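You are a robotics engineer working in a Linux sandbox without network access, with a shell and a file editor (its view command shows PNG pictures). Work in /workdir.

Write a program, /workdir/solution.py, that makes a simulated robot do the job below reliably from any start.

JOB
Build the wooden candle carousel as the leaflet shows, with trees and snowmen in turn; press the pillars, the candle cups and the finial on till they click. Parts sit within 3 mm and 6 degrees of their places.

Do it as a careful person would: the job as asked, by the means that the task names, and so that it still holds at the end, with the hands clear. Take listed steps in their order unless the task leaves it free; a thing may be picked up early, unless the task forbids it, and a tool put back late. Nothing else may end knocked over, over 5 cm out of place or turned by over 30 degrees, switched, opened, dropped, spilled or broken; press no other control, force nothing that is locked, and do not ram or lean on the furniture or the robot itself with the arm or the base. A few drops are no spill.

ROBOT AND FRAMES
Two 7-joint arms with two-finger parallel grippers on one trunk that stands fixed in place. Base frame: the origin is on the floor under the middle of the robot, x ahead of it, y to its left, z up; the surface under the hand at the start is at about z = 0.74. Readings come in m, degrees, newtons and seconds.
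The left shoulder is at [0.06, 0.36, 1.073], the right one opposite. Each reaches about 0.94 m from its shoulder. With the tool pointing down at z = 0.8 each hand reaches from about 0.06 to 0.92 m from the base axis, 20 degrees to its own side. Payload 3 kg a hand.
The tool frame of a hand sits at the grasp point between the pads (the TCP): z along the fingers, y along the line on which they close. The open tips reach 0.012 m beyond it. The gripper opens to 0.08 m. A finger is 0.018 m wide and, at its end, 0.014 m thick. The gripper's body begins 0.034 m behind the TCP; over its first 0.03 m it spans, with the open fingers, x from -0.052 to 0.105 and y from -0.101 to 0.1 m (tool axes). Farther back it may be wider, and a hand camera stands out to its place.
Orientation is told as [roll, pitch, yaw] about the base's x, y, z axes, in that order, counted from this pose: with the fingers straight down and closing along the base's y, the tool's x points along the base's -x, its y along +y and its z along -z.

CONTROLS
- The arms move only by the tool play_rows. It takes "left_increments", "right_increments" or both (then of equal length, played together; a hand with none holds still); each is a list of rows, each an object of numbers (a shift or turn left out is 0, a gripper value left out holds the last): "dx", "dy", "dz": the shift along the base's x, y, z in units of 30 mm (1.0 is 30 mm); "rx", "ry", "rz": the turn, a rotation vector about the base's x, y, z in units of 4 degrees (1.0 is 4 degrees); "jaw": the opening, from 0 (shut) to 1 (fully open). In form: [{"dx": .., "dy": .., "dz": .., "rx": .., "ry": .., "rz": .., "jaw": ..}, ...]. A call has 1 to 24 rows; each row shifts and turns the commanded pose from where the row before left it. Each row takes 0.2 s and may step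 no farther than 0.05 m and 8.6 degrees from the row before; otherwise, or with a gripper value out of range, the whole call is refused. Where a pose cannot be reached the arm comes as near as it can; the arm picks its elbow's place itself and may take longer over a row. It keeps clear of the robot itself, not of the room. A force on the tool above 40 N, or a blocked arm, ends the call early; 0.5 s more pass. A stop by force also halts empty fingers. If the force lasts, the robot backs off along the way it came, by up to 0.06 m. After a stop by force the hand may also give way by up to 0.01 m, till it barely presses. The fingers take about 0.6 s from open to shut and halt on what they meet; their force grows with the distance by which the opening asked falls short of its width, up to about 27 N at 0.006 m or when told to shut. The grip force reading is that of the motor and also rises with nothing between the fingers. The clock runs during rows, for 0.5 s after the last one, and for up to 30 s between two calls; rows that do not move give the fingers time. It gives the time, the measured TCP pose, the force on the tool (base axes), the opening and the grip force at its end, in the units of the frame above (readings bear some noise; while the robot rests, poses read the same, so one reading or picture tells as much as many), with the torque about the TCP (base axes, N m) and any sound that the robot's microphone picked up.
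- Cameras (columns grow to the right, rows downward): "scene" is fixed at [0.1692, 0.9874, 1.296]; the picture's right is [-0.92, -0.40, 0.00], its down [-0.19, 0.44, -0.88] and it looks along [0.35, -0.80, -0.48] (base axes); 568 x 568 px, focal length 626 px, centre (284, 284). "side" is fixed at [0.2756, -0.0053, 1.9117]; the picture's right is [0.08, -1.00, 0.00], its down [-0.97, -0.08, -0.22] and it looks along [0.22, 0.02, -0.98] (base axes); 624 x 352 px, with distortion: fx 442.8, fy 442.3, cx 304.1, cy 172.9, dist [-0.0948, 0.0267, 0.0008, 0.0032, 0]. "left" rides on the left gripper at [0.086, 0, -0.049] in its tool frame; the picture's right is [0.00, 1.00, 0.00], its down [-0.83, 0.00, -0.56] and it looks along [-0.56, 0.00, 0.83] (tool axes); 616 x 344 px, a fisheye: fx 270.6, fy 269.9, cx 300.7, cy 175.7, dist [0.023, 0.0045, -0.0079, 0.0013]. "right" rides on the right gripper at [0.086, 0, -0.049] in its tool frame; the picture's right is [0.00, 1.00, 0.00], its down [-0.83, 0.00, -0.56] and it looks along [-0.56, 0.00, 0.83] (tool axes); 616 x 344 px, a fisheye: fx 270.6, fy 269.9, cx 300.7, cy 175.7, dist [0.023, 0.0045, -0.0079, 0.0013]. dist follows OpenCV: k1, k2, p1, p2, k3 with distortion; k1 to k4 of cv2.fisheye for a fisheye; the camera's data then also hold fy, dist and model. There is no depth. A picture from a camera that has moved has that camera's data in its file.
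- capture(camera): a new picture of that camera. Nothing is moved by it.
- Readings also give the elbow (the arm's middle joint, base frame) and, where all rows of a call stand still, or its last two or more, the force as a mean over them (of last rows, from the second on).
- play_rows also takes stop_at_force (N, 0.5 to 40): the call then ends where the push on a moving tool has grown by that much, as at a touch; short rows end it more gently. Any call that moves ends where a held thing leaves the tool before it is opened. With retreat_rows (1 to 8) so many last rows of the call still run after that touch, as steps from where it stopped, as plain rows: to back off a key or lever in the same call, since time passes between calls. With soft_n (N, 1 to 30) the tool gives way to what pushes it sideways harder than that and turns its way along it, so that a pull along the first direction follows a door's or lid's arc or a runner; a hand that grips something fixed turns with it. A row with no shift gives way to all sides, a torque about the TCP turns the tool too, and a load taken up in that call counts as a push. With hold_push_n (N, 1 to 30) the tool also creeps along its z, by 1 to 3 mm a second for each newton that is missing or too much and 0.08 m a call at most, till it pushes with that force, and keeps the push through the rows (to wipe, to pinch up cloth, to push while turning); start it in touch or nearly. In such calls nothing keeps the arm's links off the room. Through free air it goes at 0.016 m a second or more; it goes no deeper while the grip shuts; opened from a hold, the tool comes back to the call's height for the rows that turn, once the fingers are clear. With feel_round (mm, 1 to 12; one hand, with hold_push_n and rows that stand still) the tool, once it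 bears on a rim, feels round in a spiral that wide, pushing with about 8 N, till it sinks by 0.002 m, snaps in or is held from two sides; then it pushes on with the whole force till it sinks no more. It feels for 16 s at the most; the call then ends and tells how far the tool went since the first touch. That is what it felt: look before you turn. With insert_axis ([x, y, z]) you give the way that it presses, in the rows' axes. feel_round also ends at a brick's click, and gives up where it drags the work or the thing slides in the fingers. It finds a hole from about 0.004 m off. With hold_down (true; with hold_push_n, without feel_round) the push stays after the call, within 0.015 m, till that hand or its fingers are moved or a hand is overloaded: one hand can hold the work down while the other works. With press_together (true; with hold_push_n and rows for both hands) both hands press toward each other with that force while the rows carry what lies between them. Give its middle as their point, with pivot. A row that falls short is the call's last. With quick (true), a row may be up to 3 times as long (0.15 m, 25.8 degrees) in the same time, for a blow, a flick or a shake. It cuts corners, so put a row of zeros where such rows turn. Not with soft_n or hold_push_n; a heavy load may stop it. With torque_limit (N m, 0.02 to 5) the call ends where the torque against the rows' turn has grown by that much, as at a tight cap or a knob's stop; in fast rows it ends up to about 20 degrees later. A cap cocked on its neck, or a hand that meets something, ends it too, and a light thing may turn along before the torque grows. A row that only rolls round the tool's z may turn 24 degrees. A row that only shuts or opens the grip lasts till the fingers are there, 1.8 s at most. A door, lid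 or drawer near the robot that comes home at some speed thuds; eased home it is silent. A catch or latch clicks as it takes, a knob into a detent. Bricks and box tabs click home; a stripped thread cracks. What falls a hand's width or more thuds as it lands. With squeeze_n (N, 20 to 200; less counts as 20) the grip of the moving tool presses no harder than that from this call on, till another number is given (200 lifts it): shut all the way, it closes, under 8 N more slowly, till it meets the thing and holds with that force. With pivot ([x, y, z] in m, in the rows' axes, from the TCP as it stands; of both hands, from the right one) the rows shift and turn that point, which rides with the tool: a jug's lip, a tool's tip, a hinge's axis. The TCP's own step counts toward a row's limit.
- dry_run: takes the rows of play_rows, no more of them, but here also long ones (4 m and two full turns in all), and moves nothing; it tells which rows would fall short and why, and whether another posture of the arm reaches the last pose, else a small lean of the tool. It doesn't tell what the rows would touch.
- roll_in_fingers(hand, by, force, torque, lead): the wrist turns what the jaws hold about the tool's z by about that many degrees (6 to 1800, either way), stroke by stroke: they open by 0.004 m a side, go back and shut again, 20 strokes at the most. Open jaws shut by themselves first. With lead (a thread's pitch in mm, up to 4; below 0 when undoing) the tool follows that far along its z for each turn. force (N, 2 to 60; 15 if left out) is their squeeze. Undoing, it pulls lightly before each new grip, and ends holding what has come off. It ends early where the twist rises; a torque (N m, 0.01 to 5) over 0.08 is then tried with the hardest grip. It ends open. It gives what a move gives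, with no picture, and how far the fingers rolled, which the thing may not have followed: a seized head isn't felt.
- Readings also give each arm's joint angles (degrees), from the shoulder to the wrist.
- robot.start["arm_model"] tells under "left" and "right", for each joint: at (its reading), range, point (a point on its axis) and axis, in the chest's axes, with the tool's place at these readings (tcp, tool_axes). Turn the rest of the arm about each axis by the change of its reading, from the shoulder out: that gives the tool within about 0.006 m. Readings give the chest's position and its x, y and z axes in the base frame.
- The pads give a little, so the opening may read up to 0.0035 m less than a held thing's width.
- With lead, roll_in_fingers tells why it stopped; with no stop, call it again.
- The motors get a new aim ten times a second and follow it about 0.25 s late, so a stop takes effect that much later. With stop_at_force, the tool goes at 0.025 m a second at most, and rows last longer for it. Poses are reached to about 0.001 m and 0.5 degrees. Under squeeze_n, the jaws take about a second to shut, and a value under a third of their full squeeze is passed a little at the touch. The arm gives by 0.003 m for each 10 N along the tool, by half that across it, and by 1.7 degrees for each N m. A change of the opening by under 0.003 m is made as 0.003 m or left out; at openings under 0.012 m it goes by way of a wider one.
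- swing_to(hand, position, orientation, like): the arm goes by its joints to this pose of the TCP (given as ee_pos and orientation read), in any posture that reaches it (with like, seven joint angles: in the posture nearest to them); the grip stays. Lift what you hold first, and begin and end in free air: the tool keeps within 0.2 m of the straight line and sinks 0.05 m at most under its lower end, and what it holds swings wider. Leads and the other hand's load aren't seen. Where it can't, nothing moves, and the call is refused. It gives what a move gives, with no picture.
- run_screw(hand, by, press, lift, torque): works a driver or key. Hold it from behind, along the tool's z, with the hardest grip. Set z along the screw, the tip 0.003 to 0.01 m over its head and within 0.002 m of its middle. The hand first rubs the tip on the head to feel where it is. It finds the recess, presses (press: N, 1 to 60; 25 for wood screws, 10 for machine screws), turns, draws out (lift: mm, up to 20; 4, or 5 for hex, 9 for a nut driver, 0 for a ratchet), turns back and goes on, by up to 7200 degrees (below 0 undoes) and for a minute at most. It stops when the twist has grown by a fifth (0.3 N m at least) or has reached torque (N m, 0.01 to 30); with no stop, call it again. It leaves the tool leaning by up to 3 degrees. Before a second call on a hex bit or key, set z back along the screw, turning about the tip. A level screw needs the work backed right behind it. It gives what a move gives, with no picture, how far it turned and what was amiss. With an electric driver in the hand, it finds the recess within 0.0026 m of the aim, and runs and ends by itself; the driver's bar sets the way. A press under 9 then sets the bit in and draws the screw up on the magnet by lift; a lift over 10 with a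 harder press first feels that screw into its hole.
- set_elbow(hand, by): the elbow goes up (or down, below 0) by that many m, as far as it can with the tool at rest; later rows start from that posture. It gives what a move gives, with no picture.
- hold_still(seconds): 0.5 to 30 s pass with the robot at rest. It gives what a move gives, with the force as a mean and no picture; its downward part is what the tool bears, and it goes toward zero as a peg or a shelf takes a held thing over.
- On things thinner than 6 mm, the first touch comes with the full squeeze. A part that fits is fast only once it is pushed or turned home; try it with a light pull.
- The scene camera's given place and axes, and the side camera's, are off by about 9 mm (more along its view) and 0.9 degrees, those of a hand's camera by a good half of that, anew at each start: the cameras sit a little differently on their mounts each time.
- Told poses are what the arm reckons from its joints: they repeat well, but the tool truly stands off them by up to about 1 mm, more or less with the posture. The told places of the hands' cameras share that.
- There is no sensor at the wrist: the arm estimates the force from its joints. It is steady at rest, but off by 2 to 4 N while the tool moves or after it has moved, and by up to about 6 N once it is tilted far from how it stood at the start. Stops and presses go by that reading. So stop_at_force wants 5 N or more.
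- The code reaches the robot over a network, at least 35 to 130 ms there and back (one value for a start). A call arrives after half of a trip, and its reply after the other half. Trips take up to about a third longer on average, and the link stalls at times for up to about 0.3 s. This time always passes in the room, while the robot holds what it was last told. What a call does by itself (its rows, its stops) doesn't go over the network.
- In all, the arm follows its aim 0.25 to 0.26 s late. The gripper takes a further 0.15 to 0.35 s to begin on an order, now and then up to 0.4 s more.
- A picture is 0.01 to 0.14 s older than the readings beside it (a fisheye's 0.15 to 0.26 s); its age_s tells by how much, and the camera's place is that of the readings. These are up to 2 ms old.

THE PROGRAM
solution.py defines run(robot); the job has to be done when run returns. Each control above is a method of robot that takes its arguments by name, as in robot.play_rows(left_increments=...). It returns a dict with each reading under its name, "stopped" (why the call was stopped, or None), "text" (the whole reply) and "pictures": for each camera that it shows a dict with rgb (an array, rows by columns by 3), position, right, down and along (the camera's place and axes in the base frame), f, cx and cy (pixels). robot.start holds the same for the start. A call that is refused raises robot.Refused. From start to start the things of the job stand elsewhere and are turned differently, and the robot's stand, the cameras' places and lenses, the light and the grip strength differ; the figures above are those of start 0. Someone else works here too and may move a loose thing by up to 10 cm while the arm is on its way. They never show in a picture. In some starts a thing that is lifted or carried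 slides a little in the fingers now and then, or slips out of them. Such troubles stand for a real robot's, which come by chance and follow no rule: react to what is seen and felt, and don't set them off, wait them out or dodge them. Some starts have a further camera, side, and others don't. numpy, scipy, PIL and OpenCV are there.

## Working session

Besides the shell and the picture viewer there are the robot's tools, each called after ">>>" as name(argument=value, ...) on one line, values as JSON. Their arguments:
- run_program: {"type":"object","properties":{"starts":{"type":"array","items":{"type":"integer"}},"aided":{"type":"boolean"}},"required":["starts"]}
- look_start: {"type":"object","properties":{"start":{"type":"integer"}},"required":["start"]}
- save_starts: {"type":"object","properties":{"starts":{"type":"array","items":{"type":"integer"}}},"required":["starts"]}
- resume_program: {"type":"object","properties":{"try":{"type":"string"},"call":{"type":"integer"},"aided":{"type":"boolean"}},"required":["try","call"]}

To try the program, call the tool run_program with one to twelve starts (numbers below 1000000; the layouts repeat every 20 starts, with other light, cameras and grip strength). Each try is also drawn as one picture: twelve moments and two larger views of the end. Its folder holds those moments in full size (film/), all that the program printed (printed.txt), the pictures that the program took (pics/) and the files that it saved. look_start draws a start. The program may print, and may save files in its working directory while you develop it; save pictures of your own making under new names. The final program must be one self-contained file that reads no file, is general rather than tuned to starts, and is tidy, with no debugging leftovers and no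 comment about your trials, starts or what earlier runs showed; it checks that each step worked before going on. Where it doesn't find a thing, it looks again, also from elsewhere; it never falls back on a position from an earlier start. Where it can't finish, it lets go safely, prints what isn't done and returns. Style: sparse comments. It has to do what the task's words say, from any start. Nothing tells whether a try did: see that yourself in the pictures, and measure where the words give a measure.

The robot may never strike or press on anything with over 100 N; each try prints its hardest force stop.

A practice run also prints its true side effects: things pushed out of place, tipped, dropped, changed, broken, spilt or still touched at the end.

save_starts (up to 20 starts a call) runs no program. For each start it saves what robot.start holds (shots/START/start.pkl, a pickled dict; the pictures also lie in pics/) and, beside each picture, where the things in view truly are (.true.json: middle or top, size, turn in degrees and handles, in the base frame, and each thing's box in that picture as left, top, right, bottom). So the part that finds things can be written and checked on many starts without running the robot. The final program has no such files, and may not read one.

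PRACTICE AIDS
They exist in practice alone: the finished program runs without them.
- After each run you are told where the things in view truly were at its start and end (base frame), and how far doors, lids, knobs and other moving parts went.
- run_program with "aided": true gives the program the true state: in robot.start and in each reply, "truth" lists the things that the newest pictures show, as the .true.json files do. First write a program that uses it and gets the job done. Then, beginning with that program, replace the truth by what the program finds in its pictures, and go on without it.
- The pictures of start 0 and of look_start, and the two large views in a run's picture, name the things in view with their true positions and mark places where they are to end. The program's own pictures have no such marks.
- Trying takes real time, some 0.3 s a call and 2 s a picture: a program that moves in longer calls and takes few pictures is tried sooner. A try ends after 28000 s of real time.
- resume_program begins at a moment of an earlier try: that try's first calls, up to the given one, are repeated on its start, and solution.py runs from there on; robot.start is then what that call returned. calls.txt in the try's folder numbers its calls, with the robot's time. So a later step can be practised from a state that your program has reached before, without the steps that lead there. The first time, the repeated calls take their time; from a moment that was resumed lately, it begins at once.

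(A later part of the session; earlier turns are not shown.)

```bash
cd /workdir; cat src/d_arm.py src/e_plan.py
```

```text
# ---------------------------------------------------------------- the arms
# A pose is (x, y, z, roll, pitch, yaw) of the TCP; a pitch below 0 leans the hand to its camera's side.

CAMERA, CAMERA_LOOKS = np.array([0.086, 0, -0.049]), np.array([-0.563, 0, 0.826])
MARGINS = (2, 4, 7, 11, 16)
TRAVEL_HEIGHT = 1.1


class Trouble(Exception):
    """A step did not go as it should."""


def tool_axes(poses):
    return Rotation.from_euler('xyz', np.asarray(poses)[..., 3:], degrees=True).as_matrix() * (-1, 1, -1)


def raised(pose, by):
    return np.asarray(pose) + (0, 0, by, 0, 0, 0)


def at_height(pose, z):
    return raised(pose, z - pose[2])


def camera_pose(eye, yaw, pitch):
    pose = np.array([*eye, 0, pitch, yaw], float)
    pose[:3] -= tool_axes(pose) @ CAMERA
    return pose


def shell(low, high, step=6):
    """Points on the faces of the block between two four-sided ends."""
    low, high = np.array(low, float), np.array(high, float)
    counts = [int(np.linalg.norm(d) / step) + 2 for d in (low[1] - low[0], low[3] - low[0], high[0] - low[0])]
    u, v, w = np.array(list(itertools.product(*(np.linspace(0, 1, n) for n in counts)))).T
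    keep = (u % 1 == 0) | (v % 1 == 0) | (w % 1 == 0)
    blend = np.c_[(1 - u) * (1 - v), u * (1 - v), u * v, (1 - u) * v]
    return (blend @ low * (1 - w[:, None]) + blend @ high * w[:, None])[keep] * MM


FINGER_POINTS = np.vstack([shell(slab((-9, 9), (0, 14), 12), slab((-9, 9), (0, 17), -6)),
                           shell(slab((-9, 9), (4, 17), -6), slab((-10.5, 10.5), (14, 30), -34))])
BODY_POINTS = np.vstack([
    shell(slab((-20, 20), (-101, 101), -34), slab((-21, 21), (-101, 101), -100), 7),
    shell(slab((-20, 20), (-30, 30), -50), slab((-32, 32), (-25, 25), -100), 8),
    shell(slab((-52, -28), (-16, 16), -46), slab((-52, -28), (-16, 16), -80)),
    shell([(92, -12, -52), (108, -12, -70), (108, 12, -70), (92, 12, -52)],
          [(71, -12, -64), (89, -12, -84), (89, 12, -84), (71, 12, -64)]),
    shell(slab((20, 86), (-10, 10), -62), slab((20, 86), (-10, 10), -90), 8),
    np.vstack([ring(r, z, 44) for r, z in ((38, -100), (45, -103), (48, -112), (50, -122), (50, -134), (50, -148))]) * MM,
    globe((0, 62, -130), 28, 120)])
WRIST_POINTS = globe((0, 0, 0), 53, 70)


def finger_points(width):
    points = FINGER_POINTS + (0, width / 2, 0)
    return np.vstack([points, points * (1, -1, 1)])


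class Relief:
    """Height maps of the things on the table, grown by each of the margins."""

    LOW, SIZE = np.array([0.0, -0.9]), (1300, 1900)

    def __init__(self, things, table):
        self.table = table
        posts = np.vstack([np.zeros((0, 4))] + [t.posts() for t in things])
        self.posts = posts[np.argsort(posts[:, 3])]
        self.maps = {}

    def heights(self, points, margin):
        if margin not in self.maps:
            image = np.zeros(self.SIZE, np.uint16)
            for x, y, r, top in (self.posts - (*self.LOW, 0, 0)) / MM:
                cv2.circle(image, (round(y * 4), round(x * 4)), round((r + margin) * 4), 10 * (top + margin), -1, shift=2)
            self.maps[margin] = image.ravel()
        i, j = (np.clip((points[..., k] - self.LOW[k]) / MM + 0.5, 0, self.SIZE[k] - 1).astype(np.int32) for k in (0, 1))
        return self.maps[margin][i * self.SIZE[1] + j] * np.float32(0.1 * MM)

    def lift(self, points, margin):
        """How far each set of points must rise to keep the margin."""
        return (np.maximum(self.heights(points, margin), self.table + margin * MM) - points[..., 2]).max(-1)

    def room(self, poses, width):
        """The widest margin that the hand keeps at each pose, or 0."""
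        axes = tool_axes(poses).transpose(0, 2, 1).astype(np.float32)
        body, fingers = (np.float32(poses[:, None, :3]) + np.float32(p) @ axes for p in (BODY_POINTS, finger_points(width)))
        room = np.zeros(len(poses))
        alive = np.flatnonzero(fingers[..., 2].min(1) > self.table + 0.5 * MM)
        for margin in MARGINS:
            alive = alive[(self.heights(fingers[alive], margin) <= fingers[alive, :, 2] + 0.8 * margin * MM).all(1)]
            alive = alive[self.lift(body[alive], margin) <= 0]
            room[alive] = margin
        return room


class Arm:
    def __init__(self, robot, side):
        self.robot, self.side, self.mount = robot, side, Mount()
        self.sign = 1 if side == 'left' else -1
        self.shoulder = np.array(robot.start['chest position']) + (0.06, 0.36 * self.sign, 0)
        self.park = np.array([0.42, 0.66 * self.sign, TRAVEL_HEIGHT, 0, 0, 0])
        self.reading, self.held, self.clicked = robot.start, None, False
        self.pose = np.zeros(6)
        self.pose = self.unwind(self.measured[None])[0]

    @property
    def measured(self):
        pose = np.r_[self.reading[self.side + '_ee_pos'], self.reading[self.side + '_orientation']]
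        pose[5] = self.pose[5] + wrap(pose[5] - self.pose[5])
        return pose

    @property
    def width(self):
        return self.reading[self.side + '_width']

    @property
    def push(self):
        return self.reading[self.side + '_ft_force'][2]

    def azimuth(self, poses):
        d = poses[:, :3] - 0.207 * tool_axes(poses)[..., 2] - self.shoulder
        return np.degrees(np.arctan2(d[:, 1], d[:, 0]))

    def unwind(self, poses):
        """The same poses, with the yaw counted the way that the last joint can turn."""
        middle = self.azimuth(poses) - 45 * self.sign
        return np.c_[poses[:, :5], middle + wrap(poses[:, 5] - middle)]

    def posture(self, poses):
        """With the elbow up: how far inside its limits the arm is (about mm), and points on wrist and forearm."""
        axes = tool_axes(poses)
        z = axes[..., 2]
        knuckle = poses[:, :3] - 0.207 * z
        back = -unit((knuckle - self.shoulder) * (1, 1, 0))
        for _ in range(5):
            wrist = knuckle + 0.088 * back
            span = np.linalg.norm(wrist - self.shoulder, axis=1)
            out = (wrist - self.shoulder) / span[:, None]
            dip = np.arccos(np.clip((span ** 2 + 0.393 ** 2 - 0.327 ** 2) / (2 * 0.393 * span), -1, 1)) + 0.211
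            forearm = out * np.cos(dip)[:, None] - unit(UP - out * out[:, 2:]) * np.sin(dip)[:, None]
            straight = (forearm * z).sum(1)
            back = unit(back - unit(forearm - z * straight[:, None]) * 3)
            back = unit(back - z * (back * z).sum(1, keepdims=True))
        hinge = np.cross(z, back)
        twist = np.degrees(np.arccos(np.clip((hinge * unit(np.cross(UP, out))).sum(1), -1, 1)))
        roll = poses[:, 5] - self.azimuth(poses)
        roll += wrap(np.degrees(np.arctan2((back * axes[..., 1]).sum(1), (back * axes[..., 0]).sum(1))) - roll)
        ease = np.min([(0.712 - span) / MM, (span - 0.27) / MM, (np.minimum(wrist, knuckle)[:, 0] - 0.2) / MM,
                       2 * (152 - np.abs(roll + 45 * self.sign)), 2 * (100 - twist), 300 * (1.08 - straight)], 0)
        centres = np.stack([knuckle + 0.04 * z, knuckle, knuckle - 0.04 * z]
                           + [wrist + hinge * side - forearm * d for side in (-0.04, 0.04) for d in (0, 0.09, 0.18)], 1)
        return ease, (centres[:, :, None] + WRIST_POINTS).reshape(len(poses), -1, 3)

    def ease(self, poses, relief):
        ease, wrist = self.posture(poses)
        return np.where(relief.lift(wrist, 11) > 0, -1.0, ease)

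    def route(self, start, end, relief, width, held=None):
        """Poses from start to end that clear everything, and low with a load; None if out of reach."""
        best = None
        across = np.r_[np.cross(unit((end - start)[:3] * (1, 1, 0)), UP), 0, 0, 0]
        local = np.vstack([BODY_POINTS[::2], finger_points(width)[::2]] + ([held.envelope()] if held else []))
        far = apart(start, end) > 0.03
        for bow in (0, -0.1, 0.1, -0.2, 0.2) if far else (0,):
            count = int((np.linalg.norm((end - start) * (1, 1, 0, 0, 0.002, 0.002)) + 2 * abs(bow)) / 0.012) + 3
            t = np.linspace(0, 1, count)[:, None]
            poses = start + (end - start) * t + across * bow * 4 * t * (1 - t)
            poses[:, 2] = max(min(start[2], end[2]), relief.table + 0.24 * (far and not held))
            points = poses[:, None, :3] + local @ tool_axes(poses).transpose(0, 2, 1)
            lift = np.maximum(relief.lift(points, 16) + 0.008, relief.lift(self.posture(poses)[1], 16) + 0.01)
            z = poses[:, 2] + np.maximum(lift, 0)
            z = np.max([z, np.r_[z[1:], z[-1]], np.r_[z[0], z[:-1]]], 0)
            z[0], z[-1] = max(z[0], start[2]), max(z[-1], end[2])
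            poses[:, 2] = np.minimum(np.maximum.accumulate(z), np.maximum.accumulate(z[::-1])[::-1])
            ease = self.posture(poses)[0]
            cost = poses[:, 2].mean() + 0.3 * abs(bow)
            if ease.min() > min(ease[0], 0) - 3 and (best is None or cost < best[0]):
                best = cost, np.vstack([poses, end])
            if best is not None and held is None:
                break
        return None if best is None else best[1]

    def spaced(self, poses, pace):
        """Poses a row apart along the way, at about pace (m) a row and closer at both ends."""
        poses = np.vstack([self.pose, poses])
        steps = np.diff(poses, axis=0)
        length = np.r_[0, np.cumsum(np.maximum(np.linalg.norm(steps[:, :3], axis=1) / pace,
                                               np.linalg.norm(steps[:, 3:], axis=1) / min(8, 300 * pace)) + 1e-6)]
        count = int(np.ceil(length[-1]))
        shares = np.ones(count) if count < 3 else np.r_[0.35, 0.7, np.ones(count - 2), 0.7, 0.35]
        marks = np.cumsum(shares) / shares.sum() * length[-1]
        return np.stack([np.interp(marks, length, column) for column in poses.T], 1)

    def rows(self, poses):
        poses = np.vstack([self.pose, poses])
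        axes = tool_axes(poses)
        turns = Rotation.from_matrix(axes[1:] @ axes[:-1].transpose(0, 2, 1)).as_rotvec(degrees=True)
        values = np.c_[np.diff(poses[:, :3], axis=0) / 0.03, turns / 4]
        return [dict(zip(('dx', 'dy', 'dz', 'rx', 'ry', 'rz'), map(float, v))) for v in values]

    def can_follow(self, *legs):
        poses = np.vstack([leg[np.unique(np.linspace(0, len(leg) - 1, 24 // len(legs)).astype(int))] for leg in legs])
        try:
            reply = self.robot.dry_run(**{self.side + '_increments': self.rows(poses)})
        except self.robot.Refused:
            return False
        note('dry', self.side, reply['text'][:400] if 'fall short' in reply['text'] else 'ok')
        return 'fall short' not in reply['text']

    def play(self, rows, **options):
        self.reading = self.robot.play_rows(**{self.side + '_increments': rows}, **options)
        self.clicked |= any(word in str(self.reading.get('heard')) for word in ('snap', 'click'))
        note('play', self, len(rows), options)
        short = any('out of reach' in key for key in self.reading)
        return self.reading['stopped'] or ('out of reach' if short else None)

    def follow(self, poses, pace=0.04, jaw=None, settle=0, **options):
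        """Moves along the poses; returns why it stopped early, or None."""
        marks = self.spaced(poses, pace)
        rows = self.rows(marks)
        if jaw is not None:
            rows[0]['jaw'] = min(jaw / 0.08, 1.0)
        rows += [{'dx': 0.0}] * settle
        for first in range(0, len(rows), 24):
            stopped = self.play(rows[first:first + 24], **options)
            self.pose = marks[min(first + 24, len(marks)) - 1]
            if stopped:
                self.pose = self.measured
                return stopped
        return None

    def move(self, poses, pace=0.04, **options):
        stopped = self.follow(poses, pace, **options)
        if stopped:
            raise Trouble(f'the {self.side} arm stopped: {stopped}')
        if self.held and self.width < 0.002:
            raise Trouble(f'the {self.held.kind} slipped out')

    def jaws(self, width):
        self.play([{'jaw': min(width / 0.08, 1.0)}])

    def look(self, table):
        pose = self.measured
        picture = self.robot.capture(camera=self.side)['pictures'][self.side]
        note('picture', self, picture, pose)
        return View(picture, self.mount, pose[:3], tool_axes(pose), self.width, table)

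    def holding(self, pose=None):
        """The held thing where it is in the room."""
        pose = self.measured if pose is None else pose
        axes = tool_axes(pose)
        return Thing(self.held.kind, pose[:3] + axes @ self.held.pos, axes @ self.held.rot)

    @property
    def swivel(self):
        return abs(self.reading[self.side + '_joint angles'][2])

    def raise_elbow(self):
        if self.swivel > 12:
            try:
                self.reading = self.robot.set_elbow(hand=self.side, by=0.15)
                note('play', self, 0, 'elbow')
            except self.robot.Refused:
                return
            self.pose = self.measured

    def untwist(self):
        """Takes the plain posture with the elbow up, at the parking place."""
        try:
            self.reading = self.robot.swing_to(hand=self.side, position=[float(v) for v in raised(self.park, 0.05)[:3]],
                                               orientation=[0.0, 0.0, 0.0], like=[-40, -18, 0, 131, 0, 67, -40])
            note('play', self, 0, 'swing')
        except self.robot.Refused:
            return
        self.pose = self.unwind(self.measured[None])[0]


def squared_up(held):
    """The held thing as the closing pads leave it: centred, and square to them unless held by its ends."""
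    if abs(held.axis[1]) < 0.9:
        held.move(0, Rotation.align_vectors([held.axis * (1, 0, 1)], [held.axis])[0].as_matrix())
        held.pos[1] = 0
    return held


def in_tool(thing, pose):
    axes = tool_axes(pose)
    return Thing(thing.kind, (thing.pos - pose[:3]) @ axes, axes.T @ thing.rot)


# ---------------------------------------------------------------- planning

# heights: where to grip it along its axis, best first; floor: how low the fingertips may reach on it; opening: to pass over it;
# pitch: the handiest; depth: how far it goes on to its seat; rests: how it can lie, as (tip, height of its foot).
Part = namedtuple('Part', 'heights floor opening pitch depth clicks rests')
PARTS = {
    'turntable': Part((168, 110, 70), 0, 24, 0, 18, False, [(104, 47.6)]),
    'tree': Part((33, 24, 43), 0, 38, -33, 10, False, [(95, 13.6)]),
    'snowman': Part((36, 30, 16), 0, 37, -33, 10, False, [(94, 12.9)]),
    'pillar': Part((108, 80, 50), 0, 34, -8, 10, True, [(90, 10)]),
    'cup': Part((0,), 15.6, 36, -8, 9.5, True, [(71, 10.4), (113, 20.5), (180, 27.7)]),
    'candle': Part((48, 36), 0, 28, -8, 12.7, False, [(90, 6.9)]),
    'frame': Part((0,), 1.2, 28, -16, 79, False, []),
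    'fan': Part((0,), 21.8, 38, 0, 43.5, False, []),
    'finial': Part((22.8,), 0, 36, 55, 9.3, True, [(85, 8.8)]),
}
PITCHES = (-36, -33, -30, -24, -16, -8, 0, 8, 16, 24, 32, 40)
STEEP_PITCHES = (-36, -28, -16, 0, 16, 28, 40, 52, 64)
YAWS = np.arange(0, 360, 12)
FRAME_GRIP = 48 * MM
HOVER = 0.04

Move = namedtuple('Move', 'cost arm part pick opening goal place')


def grid_of_poses(pitches, yaws):
    return np.array([(0, 0, 0, 0, pitch, yaw) for pitch in pitches for yaw in yaws], float)


def pick_poses(part, table):
    """Hand poses that grip the part."""
    spec = PARTS[part.kind]
    yaws = YAWS if abs(part.axis[2]) > 0.97 else bearing(part.axis) + np.array([0, 180])
    poses = grid_of_poses(PITCHES, part.yaw + np.arange(0, 360, 90) if part.kind == 'frame' else yaws)
    x, z = tool_axes(poses)[..., 0], tool_axes(poses)[..., 2]
    reach = 12 * np.abs(z @ part.axis) + 9 * np.abs(x @ part.axis)
    level = max(part.envelope()[:, 2].min(), table)
    found = []
    for height in spec.heights[:1] if part.standing else spec.heights:
        height = np.maximum(height, spec.floor + reach)
        if part.kind == 'cup':
            height = np.where(z @ part.axis > 0, 11.4 - reach, height)
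        tcp = part.pos + np.outer(height * MM, part.axis)
        if part.kind == 'frame':
            tcp += unit(x * (1, 1, 0)) * FRAME_GRIP
        low = level + (1.2 + 12 * np.abs(z[:, 2]) + 9 * np.abs(x[:, 2])) * MM
        found.append(np.c_[tcp + z * (np.maximum(low - tcp[:, 2], 0) / z[:, 2])[:, None], poses[:, 3:]])
    return np.vstack(found)


def place_poses(held, goal, yaws=YAWS):
    """Hand poses that bring the held thing to the goal."""
    upright = np.degrees(np.arctan2(held.axis[0], -held.axis[2]))
    if abs(goal.axis[2]) < 0.97:
        poses = np.array([(0, 0, 0, 0, upright + goal.tip, bearing(goal.axis)),
                          (0, 0, 0, 0, upright - goal.tip, bearing(-goal.axis))])
    else:
        poses = grid_of_poses([upright + 180 * (not goal.standing)], yaws)
    poses[:, 4] = wrap(poses[:, 4])
    if held.kind == 'frame':
        own = (tool_axes(poses) @ held.rot)[:, :, 0]
        poses[:, 5] += wrap(goal.yaw - np.degrees(np.arctan2(own[:, 1], own[:, 0])), 90)
    poses[:, :3] = goal.pos - tool_axes(poses) @ held.pos
    return poses


def resting(kind, spot, level, rest=(0, 0), yaw=0):
    thing = Thing(kind, spot, spin(yaw) @ turn([0, np.radians(rest[0]), 0]))
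    thing.pos += spot - thing.middle
    thing.pos[2] = level + rest[1] * MM
    return thing


class Planner:
    """Finds the hand poses for a move that keep well clear of everything and well within reach."""

    def __init__(self, arms, things, table):
        self.arms, self.table = arms, table
        self.picked, self.reliefs = {}, {}
        self.suppose(things)

    def suppose(self, things):
        self.things, self.relief, self.placed = things, Relief(things, self.table), {}

    def without(self, part):
        if part not in self.reliefs:
            self.reliefs[part] = Relief([t for t in self.things if t is not part], self.table)
        return self.reliefs[part]

    def rate(self, poses, opening, relief):
        """For each arm: what the poses that it can take cost, and those poses."""
        poses = poses[(poses[:, 4] > -60) & (poses[:, 4] < 95)]
        room = relief.room(poses, opening) if len(poses) else np.zeros(0)
        poses, cost = poses[room > 0], np.interp(room[room > 0], MARGINS, (9, 3, 1, 0.3, 0))
        options = {}
        for arm in self.arms if len(poses) else ():
            own = arm.unwind(poses)
            ease = np.minimum(arm.ease(own, relief), arm.posture(raised(own, 0.1))[0] + 15)
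            if (ease > 0).any():
                options[arm] = (cost + np.maximum(60 - ease, 0) ** 2 / 700)[ease > 0], own[ease > 0]
        return options

    def picks(self, part, instead=None):
        """Ways to take the part, by arm and by how it then sits in the hand."""
        if part not in self.picked:
            spec, groups = PARTS[part.kind], {}
            poses = pick_poses(part, self.table)
            body = poses[:, None, :3] + BODY_POINTS[::2] @ tool_axes(poses).transpose(0, 2, 1)
            poses = poses[Relief([part], self.table).lift(body, 2) <= 0]
            for arm, options in self.rate(poses, spec.opening * MM, self.without(instead or part)).items():
                for cost, pose in zip(*options):
                    held = in_tool(part, pose)
                    key = tuple(np.round(np.r_[held.pos / MM, held.axis * 50]))
                    cost += abs(np.degrees(np.arctan2(held.axis[0], -held.axis[2])) - spec.pitch) / (4 if part.kind == 'frame' else 20)
                    cost += min(max(abs(part.local(pose[:3])[2] / MM - spec.heights[0]) - 6, 0) / 3, 2) * bool(spec.heights[0])
                    groups.setdefault((arm, key), (held, []))[1].append(np.r_[cost, pose])
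            self.picked[part] = {key: (held, np.array(rows)) for key, (held, rows) in groups.items()}
        return self.picked[part]

    def pinch(self, move):
        """What the lack of room and reach costs at the move's pick."""
        return self.rate(move.pick[None], move.opening, self.without(move.part))[move.arm][0][0]

    def any_grips(self, part):
        """Ways to get hold of a fallen part, even askew or by its ends, best first."""
        own, others = Relief([part], self.table), self.without(part)
        leans = grid_of_poses(STEEP_PITCHES, bearing(part.axis) + np.arange(0, 360, 15))
        poses = np.vstack([leans + np.r_[spot, 0, 0, 0] for spot in part.world(stem(0.1, 0.9, 9) * part.shape.height)])
        grips = []
        for opening in np.arange(PARTS[part.kind].opening - 6, 81, 6) * MM:
            axes = tool_axes(poses).transpose(0, 2, 1)
            swept = np.vstack([finger_points(w) for w in np.linspace(0.014, opening, 3)[1:]])
            fingers = poses[:, None, :3] + swept @ axes
            lift = np.maximum(others.lift(fingers, 2) - 1.2 * MM, 0)
            fingers[..., 2] += lift[:, None]
            outer = fingers[:, len(swept) // 2:]
            fits = (own.heights(outer, 2) < outer[..., 2]).all(1)
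            deep = outer[..., 2].min(1) < poses[:, 2] - 3 * MM
            trial, poses = (poses + np.outer(lift, np.eye(6)[2]))[fits & deep], poses[deep & ~fits]
            trial = trial[own.lift(trial[:, None, :3] + BODY_POINTS[::2] @ tool_axes(trial).transpose(0, 2, 1), 2) <= 0]
            for arm, options in self.rate(trial, opening, others).items():
                for cost, pose in zip(*options):
                    askew = np.degrees(np.arcsin(min(abs(tool_axes(pose)[:, 1] @ part.axis), 1)))
                    cost += np.interp(askew, (0, 45, 65, 90), (0, 7, 10, 5)) + abs(pose[4]) / 40
                    cost += 80 * np.linalg.norm(pose[:3] - part.middle)
                    grips.append(Move(cost, arm, part, pose, opening, None, None))
            if not len(poses):
                break
        return sorted(grips, key=lambda g: g.cost)

    def moves(self, part, goal, instead=None):
        found, opening = [], PARTS[part.kind].opening * MM
        for (arm, key), (held, picks) in self.picks(part, instead).items():
            if (key, goal) not in self.placed:
                poses = place_poses(held, goal, YAWS if part.kind != 'frame' else np.arange(0, 360, 90))
                self.placed[key, goal] = self.rate(poses, opening, self.relief)
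            if arm in self.placed[key, goal]:
                costs, places = self.placed[key, goal][arm]
                total = picks[:, :1] + costs + np.abs(picks[:, 6:] - places[:, 5]) / 200
                i, j = np.unravel_index(total.argmin(), total.shape)
                found.append(Move(total[i, j], arm, part, picks[i, 1:], opening, goal, places[j]))
        return found

    def direct(self, parts, seats):
        """Moves of parts to seats, best first; a pairing that leaves the rest no way comes later."""
        moves = [[self.moves(p, s) if p.kind == s.kind else [] for s in seats] for p in parts]
        costs = np.array([[min([m.cost for m in cell] + [40]) for cell in row] for row in moves])
        pairs = set(zip(*linear_sum_assignment(costs)))
        ranked = [(m.cost + 4 * ((i, j) not in pairs), m) for i, row in enumerate(moves)
                  for j, cell in enumerate(row) for m in cell]
        return [m for _, m in sorted(ranked, key=lambda r: r[0])]

    def free_spots(self, kind, area, near, count=3):
        spots = np.array([p for p in grid(0.02).reshape(-1, 3) if cv2.pointPolygonTest(area, tuple(p[:2]), False) > 0])
        posts = self.relief.posts
        gap = (np.linalg.norm(spots[:, None, :2] - posts[:, :2], axis=2) - posts[:, 2]).min(1) - SHAPES[kind].radius
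        merit = np.minimum(gap, 0.1) - 0.12 * np.linalg.norm(spots[:, :2] - near[:2], axis=1)
        found = []
        for i in np.argsort(-merit):
            if gap[i] > 0.025 and len(found) < count and all(apart(spots[i], f) > 0.09 for f in found):
                found.append(spots[i])
        return found

    def relays(self, part, seats, area, onward):
        """Moves to the table after which the part is easier to bring to a seat, best first."""
        found = []
        rests = [r for r in PARTS[part.kind].rests if r[0] < min(part.tip + 15, 170)]
        for spot in self.free_spots(part.kind, area, seats[0].pos):
            goals = [resting(part.kind, spot, self.table, yaw=yaw) for yaw in ((0, 30, 60) if part.kind == 'frame' else (0,))]
            goals += [resting(part.kind, spot, self.table, rest, yaw) for rest in rests for yaw in range(0, 360, 45)]
            for goal in goals:
                moves = self.moves(part, goal)
                if moves:
                    costs = [m.cost for s in seats if s.kind == part.kind for m in onward.moves(goal, s, part)]
                    found += [m._replace(cost=m.cost + min(costs + [30 + goal.tip / 5])) for m in moves]
        return sorted(found, key=lambda m: m.cost)
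```

```bash
cd /workdir; sed -n 1,330p src/f_job.py
```

```text
# ---------------------------------------------------------------- the job

STEPS = [('turntable',), ('tree', 'snowman'), ('pillar',), ('cup',), ('candle',), ('frame',), ('fan',), ('finial',)]
SEARCH_ORDER = ('base', 'leaflet', 'rack', 'turntable', 'fan', 'frame', 'pillar', 'cup', 'candle', 'tree', 'snowman', 'finial')
TURNING = ('turntable', 'tree', 'snowman', 'fan', 'finial')
WHOLE_TABLE = ((0.2, -0.62), (1.0, 0.8))
# Camera x, y, yaw and pitch for the views over the table.
OUTLOOKS = {
    'left': [(0.35, 0.55, 0, 15), (0.62, 0.58, -80, 5), (0.58, 0.38, 0, 25), (0.58, 0.15, 70, 15), (0.36, 0.2, 0, 10)],
    'right': [(0.35, -0.38, 0, 10), (0.62, -0.42, 80, 5), (0.58, -0.2, 0, 25), (0.6, -0.02, -70, 15), (0.36, -0.08, 0, 10)],
}
# Sideways tries (mm, ahead and across the hand) for a part that doesn't go on.
FEELS = [(0, 0), (1.2, 0), (-1.2, 0), (0, 1.2), (0, -1.2), (2.4, 0), (-2.4, 0), (1.5, 1.4), (-1.5, -1.4), (1.5, -1.4),
         (-1.5, 1.4), (3.6, 0), (-3.6, 0)]
PRESSES = (18, 27, 34)


def seats_on(things, kind):
    """Where parts of that kind belong on what is built so far, taken or not."""
    built = [t for t in things if t.seated]
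    parent = {'candle': 'cup', 'tree': 'turntable', 'snowman': 'turntable', 'fan': 'turntable', 'finial': 'fan'}
    points = {'turntable': [(0, 0, BASE_TOP + 3)], 'pillar': ring(PILLAR_RING, BASE_TOP, 4, 45),
              'cup': ring(CUP_RING, BASE_TOP, 4), 'candle': [(0, 0, 15)], 'frame': [(0, 0, BASE_TOP + SHOULDER)],
              'fan': [(0, 0, 147)], 'finial': [(0, 0, 34.2)]}.get(kind, ring(FIGURE_RING, DISC_TOP, 4))
    seats = [Thing(kind, p, t.rot @ spin(45)) for t in built if t.kind == parent.get(kind, 'base')
             for p in t.world(np.array(points) * MM)]
    if kind in ('tree', 'snowman'):
        figures = [t for t in built if t.kind in ('tree', 'snowman')]
        seats = [s for s in seats if all((0.02 < apart(s.pos, f.pos) < 0.055) == (f.kind != kind) for f in figures)]
    return seats


def turned(things, degrees):
    """The things with the turntable and its load turned."""
    axis = next(t for t in things if t.kind == 'turntable').pos
    copies = [t.copy() if t.seated and t.kind in TURNING else t for t in things]
    for copy, thing in zip(copies, things):
        if copy is not thing:
            copy.move(0, spin(degrees), axis)
            copy.seated, copy.fast = True, thing.fast
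    return copies


class Job:
    def __init__(self, robot):
        self.arms = [Arm(robot, 'left'), Arm(robot, 'right')]
        self.table = 0.741
        self.things, self.refuted = [], []
        self.overviews = {}
        self.area = None

    # What is where

    def one(self, kind):
        return next(t for t in self.things if t.kind == kind)

    def loose(self, kinds):
        return [t for t in self.things if t.kind in kinds and not t.seated]

    def free_seats(self, kinds, things=None):
        things = things or self.things
        return [s for kind in kinds for s in seats_on(things, kind)
                if not any(t.seated and t.kind == kind and apart(t.pos, s.pos) < 0.01 for t in things)]

    def undone(self, kinds):
        done = [t for t in self.things if t.kind in kinds and t.seated and (t.fast or not PARTS[t.kind].clicks)]
        return sum(SHAPES[kind].count for kind in kinds) - len(done)

    # Getting about

    def make_way(self, arm):
        for other in self.arms:
            if other is not arm and apart(other.pose, other.park) > 0.02:
                self.park(other)
        arm.raise_elbow()
        if arm.swivel > 50 and not arm.held:
            self.park(arm)

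    def travel(self, arm, pose, jaw=None, pace=0.04):
        self.make_way(arm)
        self.go(arm, pose, jaw, pace)

    def go(self, arm, pose, jaw=None, pace=0.04):
        route = arm.route(arm.pose, pose, Relief(self.things, self.table), max(arm.width, jaw or 0), arm.held)
        if route is None:
            raise Trouble(f'the {arm.side} arm finds no way')
        arm.move(route, pace, jaw=jaw, settle=2)
        arm.raise_elbow()

    def park(self, arm):
        arm.raise_elbow()
        self.go(arm, arm.park)
        if arm.swivel > 30:
            arm.untwist()

    def look(self, arm):
        return arm.look(self.table)

    def close_views(self, arm, target, count, distance):
        """Views of the target from several sides."""
        relief, views = Relief(self.things, self.table), []
        middle = arm.azimuth(np.r_[target, 0, 0, 0][None])[0] - 45 * arm.sign
        for k, yaw in enumerate(middle + np.linspace(-115, 115, count)):
            poses = grid_of_poses((-10, 25, 10, 34) if k % 2 else (25, 10, -10, 34), [yaw])
            axes = tool_axes(poses)
            poses[:, :3] = target - axes @ (CAMERA + CAMERA_LOOKS * distance)
            points = poses[:, None, :3] + np.vstack([BODY_POINTS, finger_points(0.06)]) @ axes.transpose(0, 2, 1)
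            poses[:, 2] += np.maximum(relief.lift(points, 16) + 0.025, 0)
            for pose in poses[arm.ease(poses, relief) > 25][:1]:
                self.travel(arm, pose, 0.06)
                views.append(self.look(arm))
        return views

    # Finding things

    def survey(self, attempt):
        """Looks over the whole table, from other places at each attempt, and finds everything afresh."""
        shift = heading(140 * attempt) * 0.04 * bool(attempt)
        for arm in sorted(self.arms, key=lambda a: -apart(a.pose, a.park)):
            self.overviews[arm] = []
            for x, y, yaw, pitch in OUTLOOKS[arm.side]:
                self.travel(arm, camera_pose(shift * (x > 0.4, 1, 0) + (x, y, 1.15), yaw, pitch), 0.08)
                self.overviews[arm].append(self.look(arm))
            if not arm.mount.known:
                self.place_camera(arm, self.overviews[arm])
        self.locate(sum(self.overviews.values(), []))
        if self.area is None:
            self.calibrate()
        self.make_sure()

    def place_camera(self, arm, views):
        places = grid(0.008).reshape(-1, 3) + UP * self.table
        base = Thing('base', places[likeness(views, SHAPES['base'], places, EYE).argmax()])
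        refine(views, [base], (10, 10, 2, 0, 0, 0), (12, 8, 5, 3, 2), mount=arm.mount)
        arm.mount.known = True
        for view in views:
            view.mask_fingers()
        best_yaw(views, base)
        share = refine(views, [base], (3, 3, 2, 0, 0, 2), (3, 2, 1.5), mount=arm.mount)
        note('place_camera', arm.side, share, base, arm.mount.error / MM)
        if share < 0.5:
            arm.mount = Mount()
            raise Trouble('the base is not in sight')

    def calibrate(self):
        """Fits each hand camera's true place to far and close views of the base."""
        base, levels = self.one('base'), []
        for arm in self.arms[::-1]:
            views = self.overviews[arm] + self.close_views(arm, base.pos + UP * 0.02, 5, 0.2)
            before = arm.mount.error.copy()
            share = refine(views, [base], (3, 3, 2, 0, 0, 2), (7, 5, 3, 2, 1.5, 1.5),
                           [t for t in self.things if t is not base], mount=arm.mount)
            note('calibrate', arm.side, len(views), share, base, arm.mount.error / MM)
            if share < 0.7:
                arm.mount.error = before
                raise Trouble('the base is not where it was')
            levels.append(base.pos[2])
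        self.table = float(np.mean(levels))
        self.area = cv2.convexHull(np.float32([t.middle[:2] for t in self.things if t.kind != 'leaflet']))

    def guesses(self, views, kind, others, chosen):
        """Lists of new poses to try for a kind, the likeliest first."""
        if kind in ('pillar', 'candle'):
            around = grid(2 * MM, (-0.012, -0.012), (0.013, 0.013)).reshape(-1, 3)
            yield [Thing(kind, slot + around[likeness(views, SHAPES[kind], slot + around, EYE).argmax()])
                   for t in others if t.kind == 'rack' for slot in t.world(RACK_SLOTS)]
        rests = PARTS[kind].rests if kind in PARTS else []
        for rest in (rests, [(0, 0)]) if kind == 'finial' else ([(0, 0)], rests):
            yield [t for t in candidates(views, kind, self.table, rest, WHOLE_TABLE) if not overlaps(t, others)]
        relief = Relief(others + [t for score, t in chosen if score > 0.5], self.table)
        for t in others if kind in PARTS else ():
            if t.shape.radius > 0.04 and t.kind != 'leaflet' and (t.kind == 'base' or not t.seated):
                yield tumbled(views, kind, relief, square(t.pos, t.shape.radius + SHAPES[kind].height / 2 + 0.02))

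    def doubts(self, thing):
        return sum(t.kind == thing.kind and apart(t.middle, thing.middle) < 0.008 and t.axis @ thing.axis > 0.9
                   for t in self.refuted)

    def find(self, views, kind, found, built):
        pool, chosen, count = [], [], SHAPES[kind].count
        others = found + [t for t in built if t.kind != kind and t not in found]
        for seat in [t for t in built if t.kind == kind] + (seats_on(found, kind) if kind in PARTS else []):
            fitted = seat.copy()
            score = confirm(views, fitted, others, 2)
            if seat.seated or score > 0.5 and apart(fitted.pos, seat.pos) < 2.5 * MM:
                pool.append((score + 0.3 * seat.seated + seat.fast + 0.1, seat))
                seat.seated = seat.sure = True
        for old in self.loose([kind]) if kind != 'base' else self.things[:1]:
            thing = old.copy()
            score = confirm(views, thing, others, 4)
            thing.sure = old.sure and score > 0.4 and apart(thing.middle, old.middle) < 5 * MM
            pool.append((score + 0.15 * (thing.sure - self.doubts(thing)), thing))
        for guesses in itertools.chain([[]], self.guesses(views, kind, others, chosen)):
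            for thing in guesses:
                score = confirm(views, thing, others, 5) - 0.15 * self.doubts(thing)
                thing.sure = thing.upright and score > 0.5
                pool.append((score, thing))
            chosen.clear()
            for score, thing in sorted(pool, key=lambda p: -p[0]):
                if len(chosen) < count and not any(clashes(thing, t) for _, t in chosen):
                    chosen.append((score, thing))
            if len(chosen) == count and chosen[-1][0] > (0.8 if kind == 'finial' else 0.55):
                break
        note('found', kind, [x for c in chosen for x in c])
        return [thing for score, thing in chosen if score > 0.25]

    def locate(self, views):
        found = self.find(views, 'base', [], [])
        if not found:
            raise Trouble('the base is not in sight')
        base = found[0]
        base.seated = True
        built = [t for t in self.things if t.seated and t.kind != 'base']
        if built:
            old = self.one('base')
            base.rot = spin(old.yaw + wrap(base.yaw - old.yaw, 90))
            for thing in built:
                thing.move(base.pos - old.pos, base.rot @ old.rot.T, old.pos)
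            self.find_turn(views, built, self.likely_turns(views, built))
        for kind in SEARCH_ORDER[1:]:
            found += self.find(views, kind, found, built)
        self.things = found

    def missing(self):
        return [kind for kind in SEARCH_ORDER if sum(t.kind == kind for t in self.things) < SHAPES[kind].count]

    def make_sure(self):
        """Looks closely at the parts that lie or show badly, and for those that are missing."""
        for thing in [t for t in self.loose(PARTS) if not t.sure]:
            if not self.examine(thing.kind, thing.middle, thing.shape.height / 2 + thing.shape.radius + 0.02, thing):
                self.refuted.append(thing)
        for place in [t for t in self.things if t.kind in ('base', 'rack')]:
            for kind in [kind for kind in self.missing() if kind in PARTS][:2]:
                self.examine(kind, place.pos + UP * 0.03, 0.16)
        if self.missing():
            raise Trouble('not found: ' + ', '.join(self.missing()))

    def examine(self, kind, target, size, guess=None):
        """Searches close views of a place for a part, however it lies."""
        arm = min(self.arms, key=lambda a: apart(a.shoulder, target))
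        views = self.close_views(arm, target, 5 if size > 0.1 else 4, max(0.2, 1.6 * size))
        if len(views) < 3:
            views += sum(self.overviews.values(), [])
        others, area = [t for t in self.things if t is not guess], square(target, size)
        guesses = [t for rests in ([(0, 0)], PARTS[kind].rests) for t in candidates(views, kind, self.table, rests, area)[:6]
                   if not overlaps(t, others)] + [guess.copy()] if guess else []
        guesses += tumbled(views, kind, Relief(others, self.table), area)[:8]
        rated = [(confirm(views, t, others, 5) + 0.05 * t.upright - 0.1 * self.doubts(t), t) for t in guesses]
        rated = [(score, t) for score, t in rated if not any(clashes(t, other) for other in others if other.kind == kind)]
        score, thing = max(rated, key=lambda r: r[0], default=(0, None))
        note('examined', len(views), guess, [x for r in sorted(rated, key=lambda r: -r[0])[:3] for x in r])
        self.things = others
        if score > 0.35:
            thing.sure = True
            self.things.append(thing)
        return score > 0.35

    def find_turn(self, views, things, angles, others=()):
        """Finds how far the turntable has turned, trying each of the angles."""
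        rotor = [t for t in things if t.seated and t.kind in TURNING]
        others = [t for t in things if t not in rotor] + list(others)
        fits = []
        for angle in angles:
            copies = turned(rotor, angle)
            share = refine(views, [t for t in copies if t.kind != 'fan'], (0.6, 0.6, 0.3, 0, 0, 4), (5, 3, 2, 1.5), others)
            fits.append((share - 0.03 * bool(angle), copies[0]))
        best, old = max(fits, key=lambda f: f[0])[1], rotor[0].copy()
        note('turn', wrap(best.yaw - old.yaw), [f[0] for f in fits], best)
        for thing in rotor:
            thing.move(best.pos - old.pos, best.rot @ old.rot.T, old.pos)

    def likely_turns(self, views, built):
        table = built[0]
        figures = [t for t in built if t.kind in ('tree', 'snowman')]
        bare = table.copy()
        best_yaw(views, bare)
        angles = np.arange(0, 360, 8)
        scores = [sum(likeness(views, f.shape, table.pos + (f.pos - table.pos) @ spin(a).T[None], EYE)[0] for f in figures)
                  for a in angles]
        return [0, wrap(bare.yaw - table.yaw, 90)] + list(angles[np.argsort(scores)[-3:]]) * bool(figures)

    def track(self, views, held=()):
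        """Fits the carousel to close views."""
        built = [t for t in self.things if t.seated]
        others = [t for t in self.things if not t.seated] + list(held)
        share = refine(views, built, (2, 2, 0.5, 0, 0, 1), (6, 4, 2.5, 1.5, 1.5), others)
        note('track', share, built[0])
        if share < 0.35:
            raise Trouble('the carousel is not where it was')

    def see_held(self, arm, view):
        """Checks how the part sits in the fingers, and follows it if it has slid."""
        part, across = arm.holding(), view.tool[:, 1]
        axes = np.c_[np.cross(across, part.axis), across, part.axis]
        spins = 3 * bool(part.shape.period)
        end_on = part.kind == 'finial' and abs(part.axis @ unit(view.tcp - view.eye)) > 0.95

        def fit(spread, reaches, up=0, lean=0, twist=0):
            thing = part.copy()
            thing.move(part.axis * up * MM, turn(across * np.radians(lean)) @ turn(part.axis * np.radians(twist)), view.tcp)
            share = refine([view], [thing], spread, reaches, (), view.tcp, axes)
            return share - 0.3 * np.linalg.norm(thing.axis - part.axis), thing

        share, thing = fit((0.4, 0.3, 0.3, 0.4, 0.5, spins), (4, 2.5, 1.5, 1.5))
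        note('held', part.kind, share, axes.T @ (thing.pos - part.pos) / MM)
        if share < 0.88:
            starts = itertools.product((0, -6), (0, -10, 10, -22, 22), (0, -15, 15) if part.kind == 'fan' else (0,))
            best, slid = max((fit((1.5, 0.4, 2, 1, 0.5 if end_on else 4, spins), (12, 8, 5, 3, 2, 1.5), *start)
                              for start in starts), key=lambda f: f[0])
            if best > share + 0.08:
                note('slid', best, axes.T @ (slid.world(part.local(view.tcp)) - view.tcp) / MM, axes.T @ Rotation.from_matrix(slid.rot @ part.rot.T).as_rotvec(degrees=True))
                share, thing = best, slid
        if share < 0.3:
            raise Trouble(f'the {part.kind} is not in the fingers as it should be')
        arm.held = in_tool(thing, arm.measured)

    # Handling parts

    def take(self, move):
        arm, part = move.arm, move.part
        self.travel(arm, raised(move.pick, 0.06), move.opening)
        before = part.copy()
        score = confirm([self.look(arm)], part, [t for t in self.things if t is not part])
        note('at pick', score, before, part)
        if score < 0.3 or apart(before.middle, part.middle) > 7 * MM:
            self.refuted.append(before)
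            part.sure = False
            raise Trouble(f'the {part.kind} is not where it was')
        pick, angle = move.pick.copy(), 0
        if part.kind == 'frame':
```

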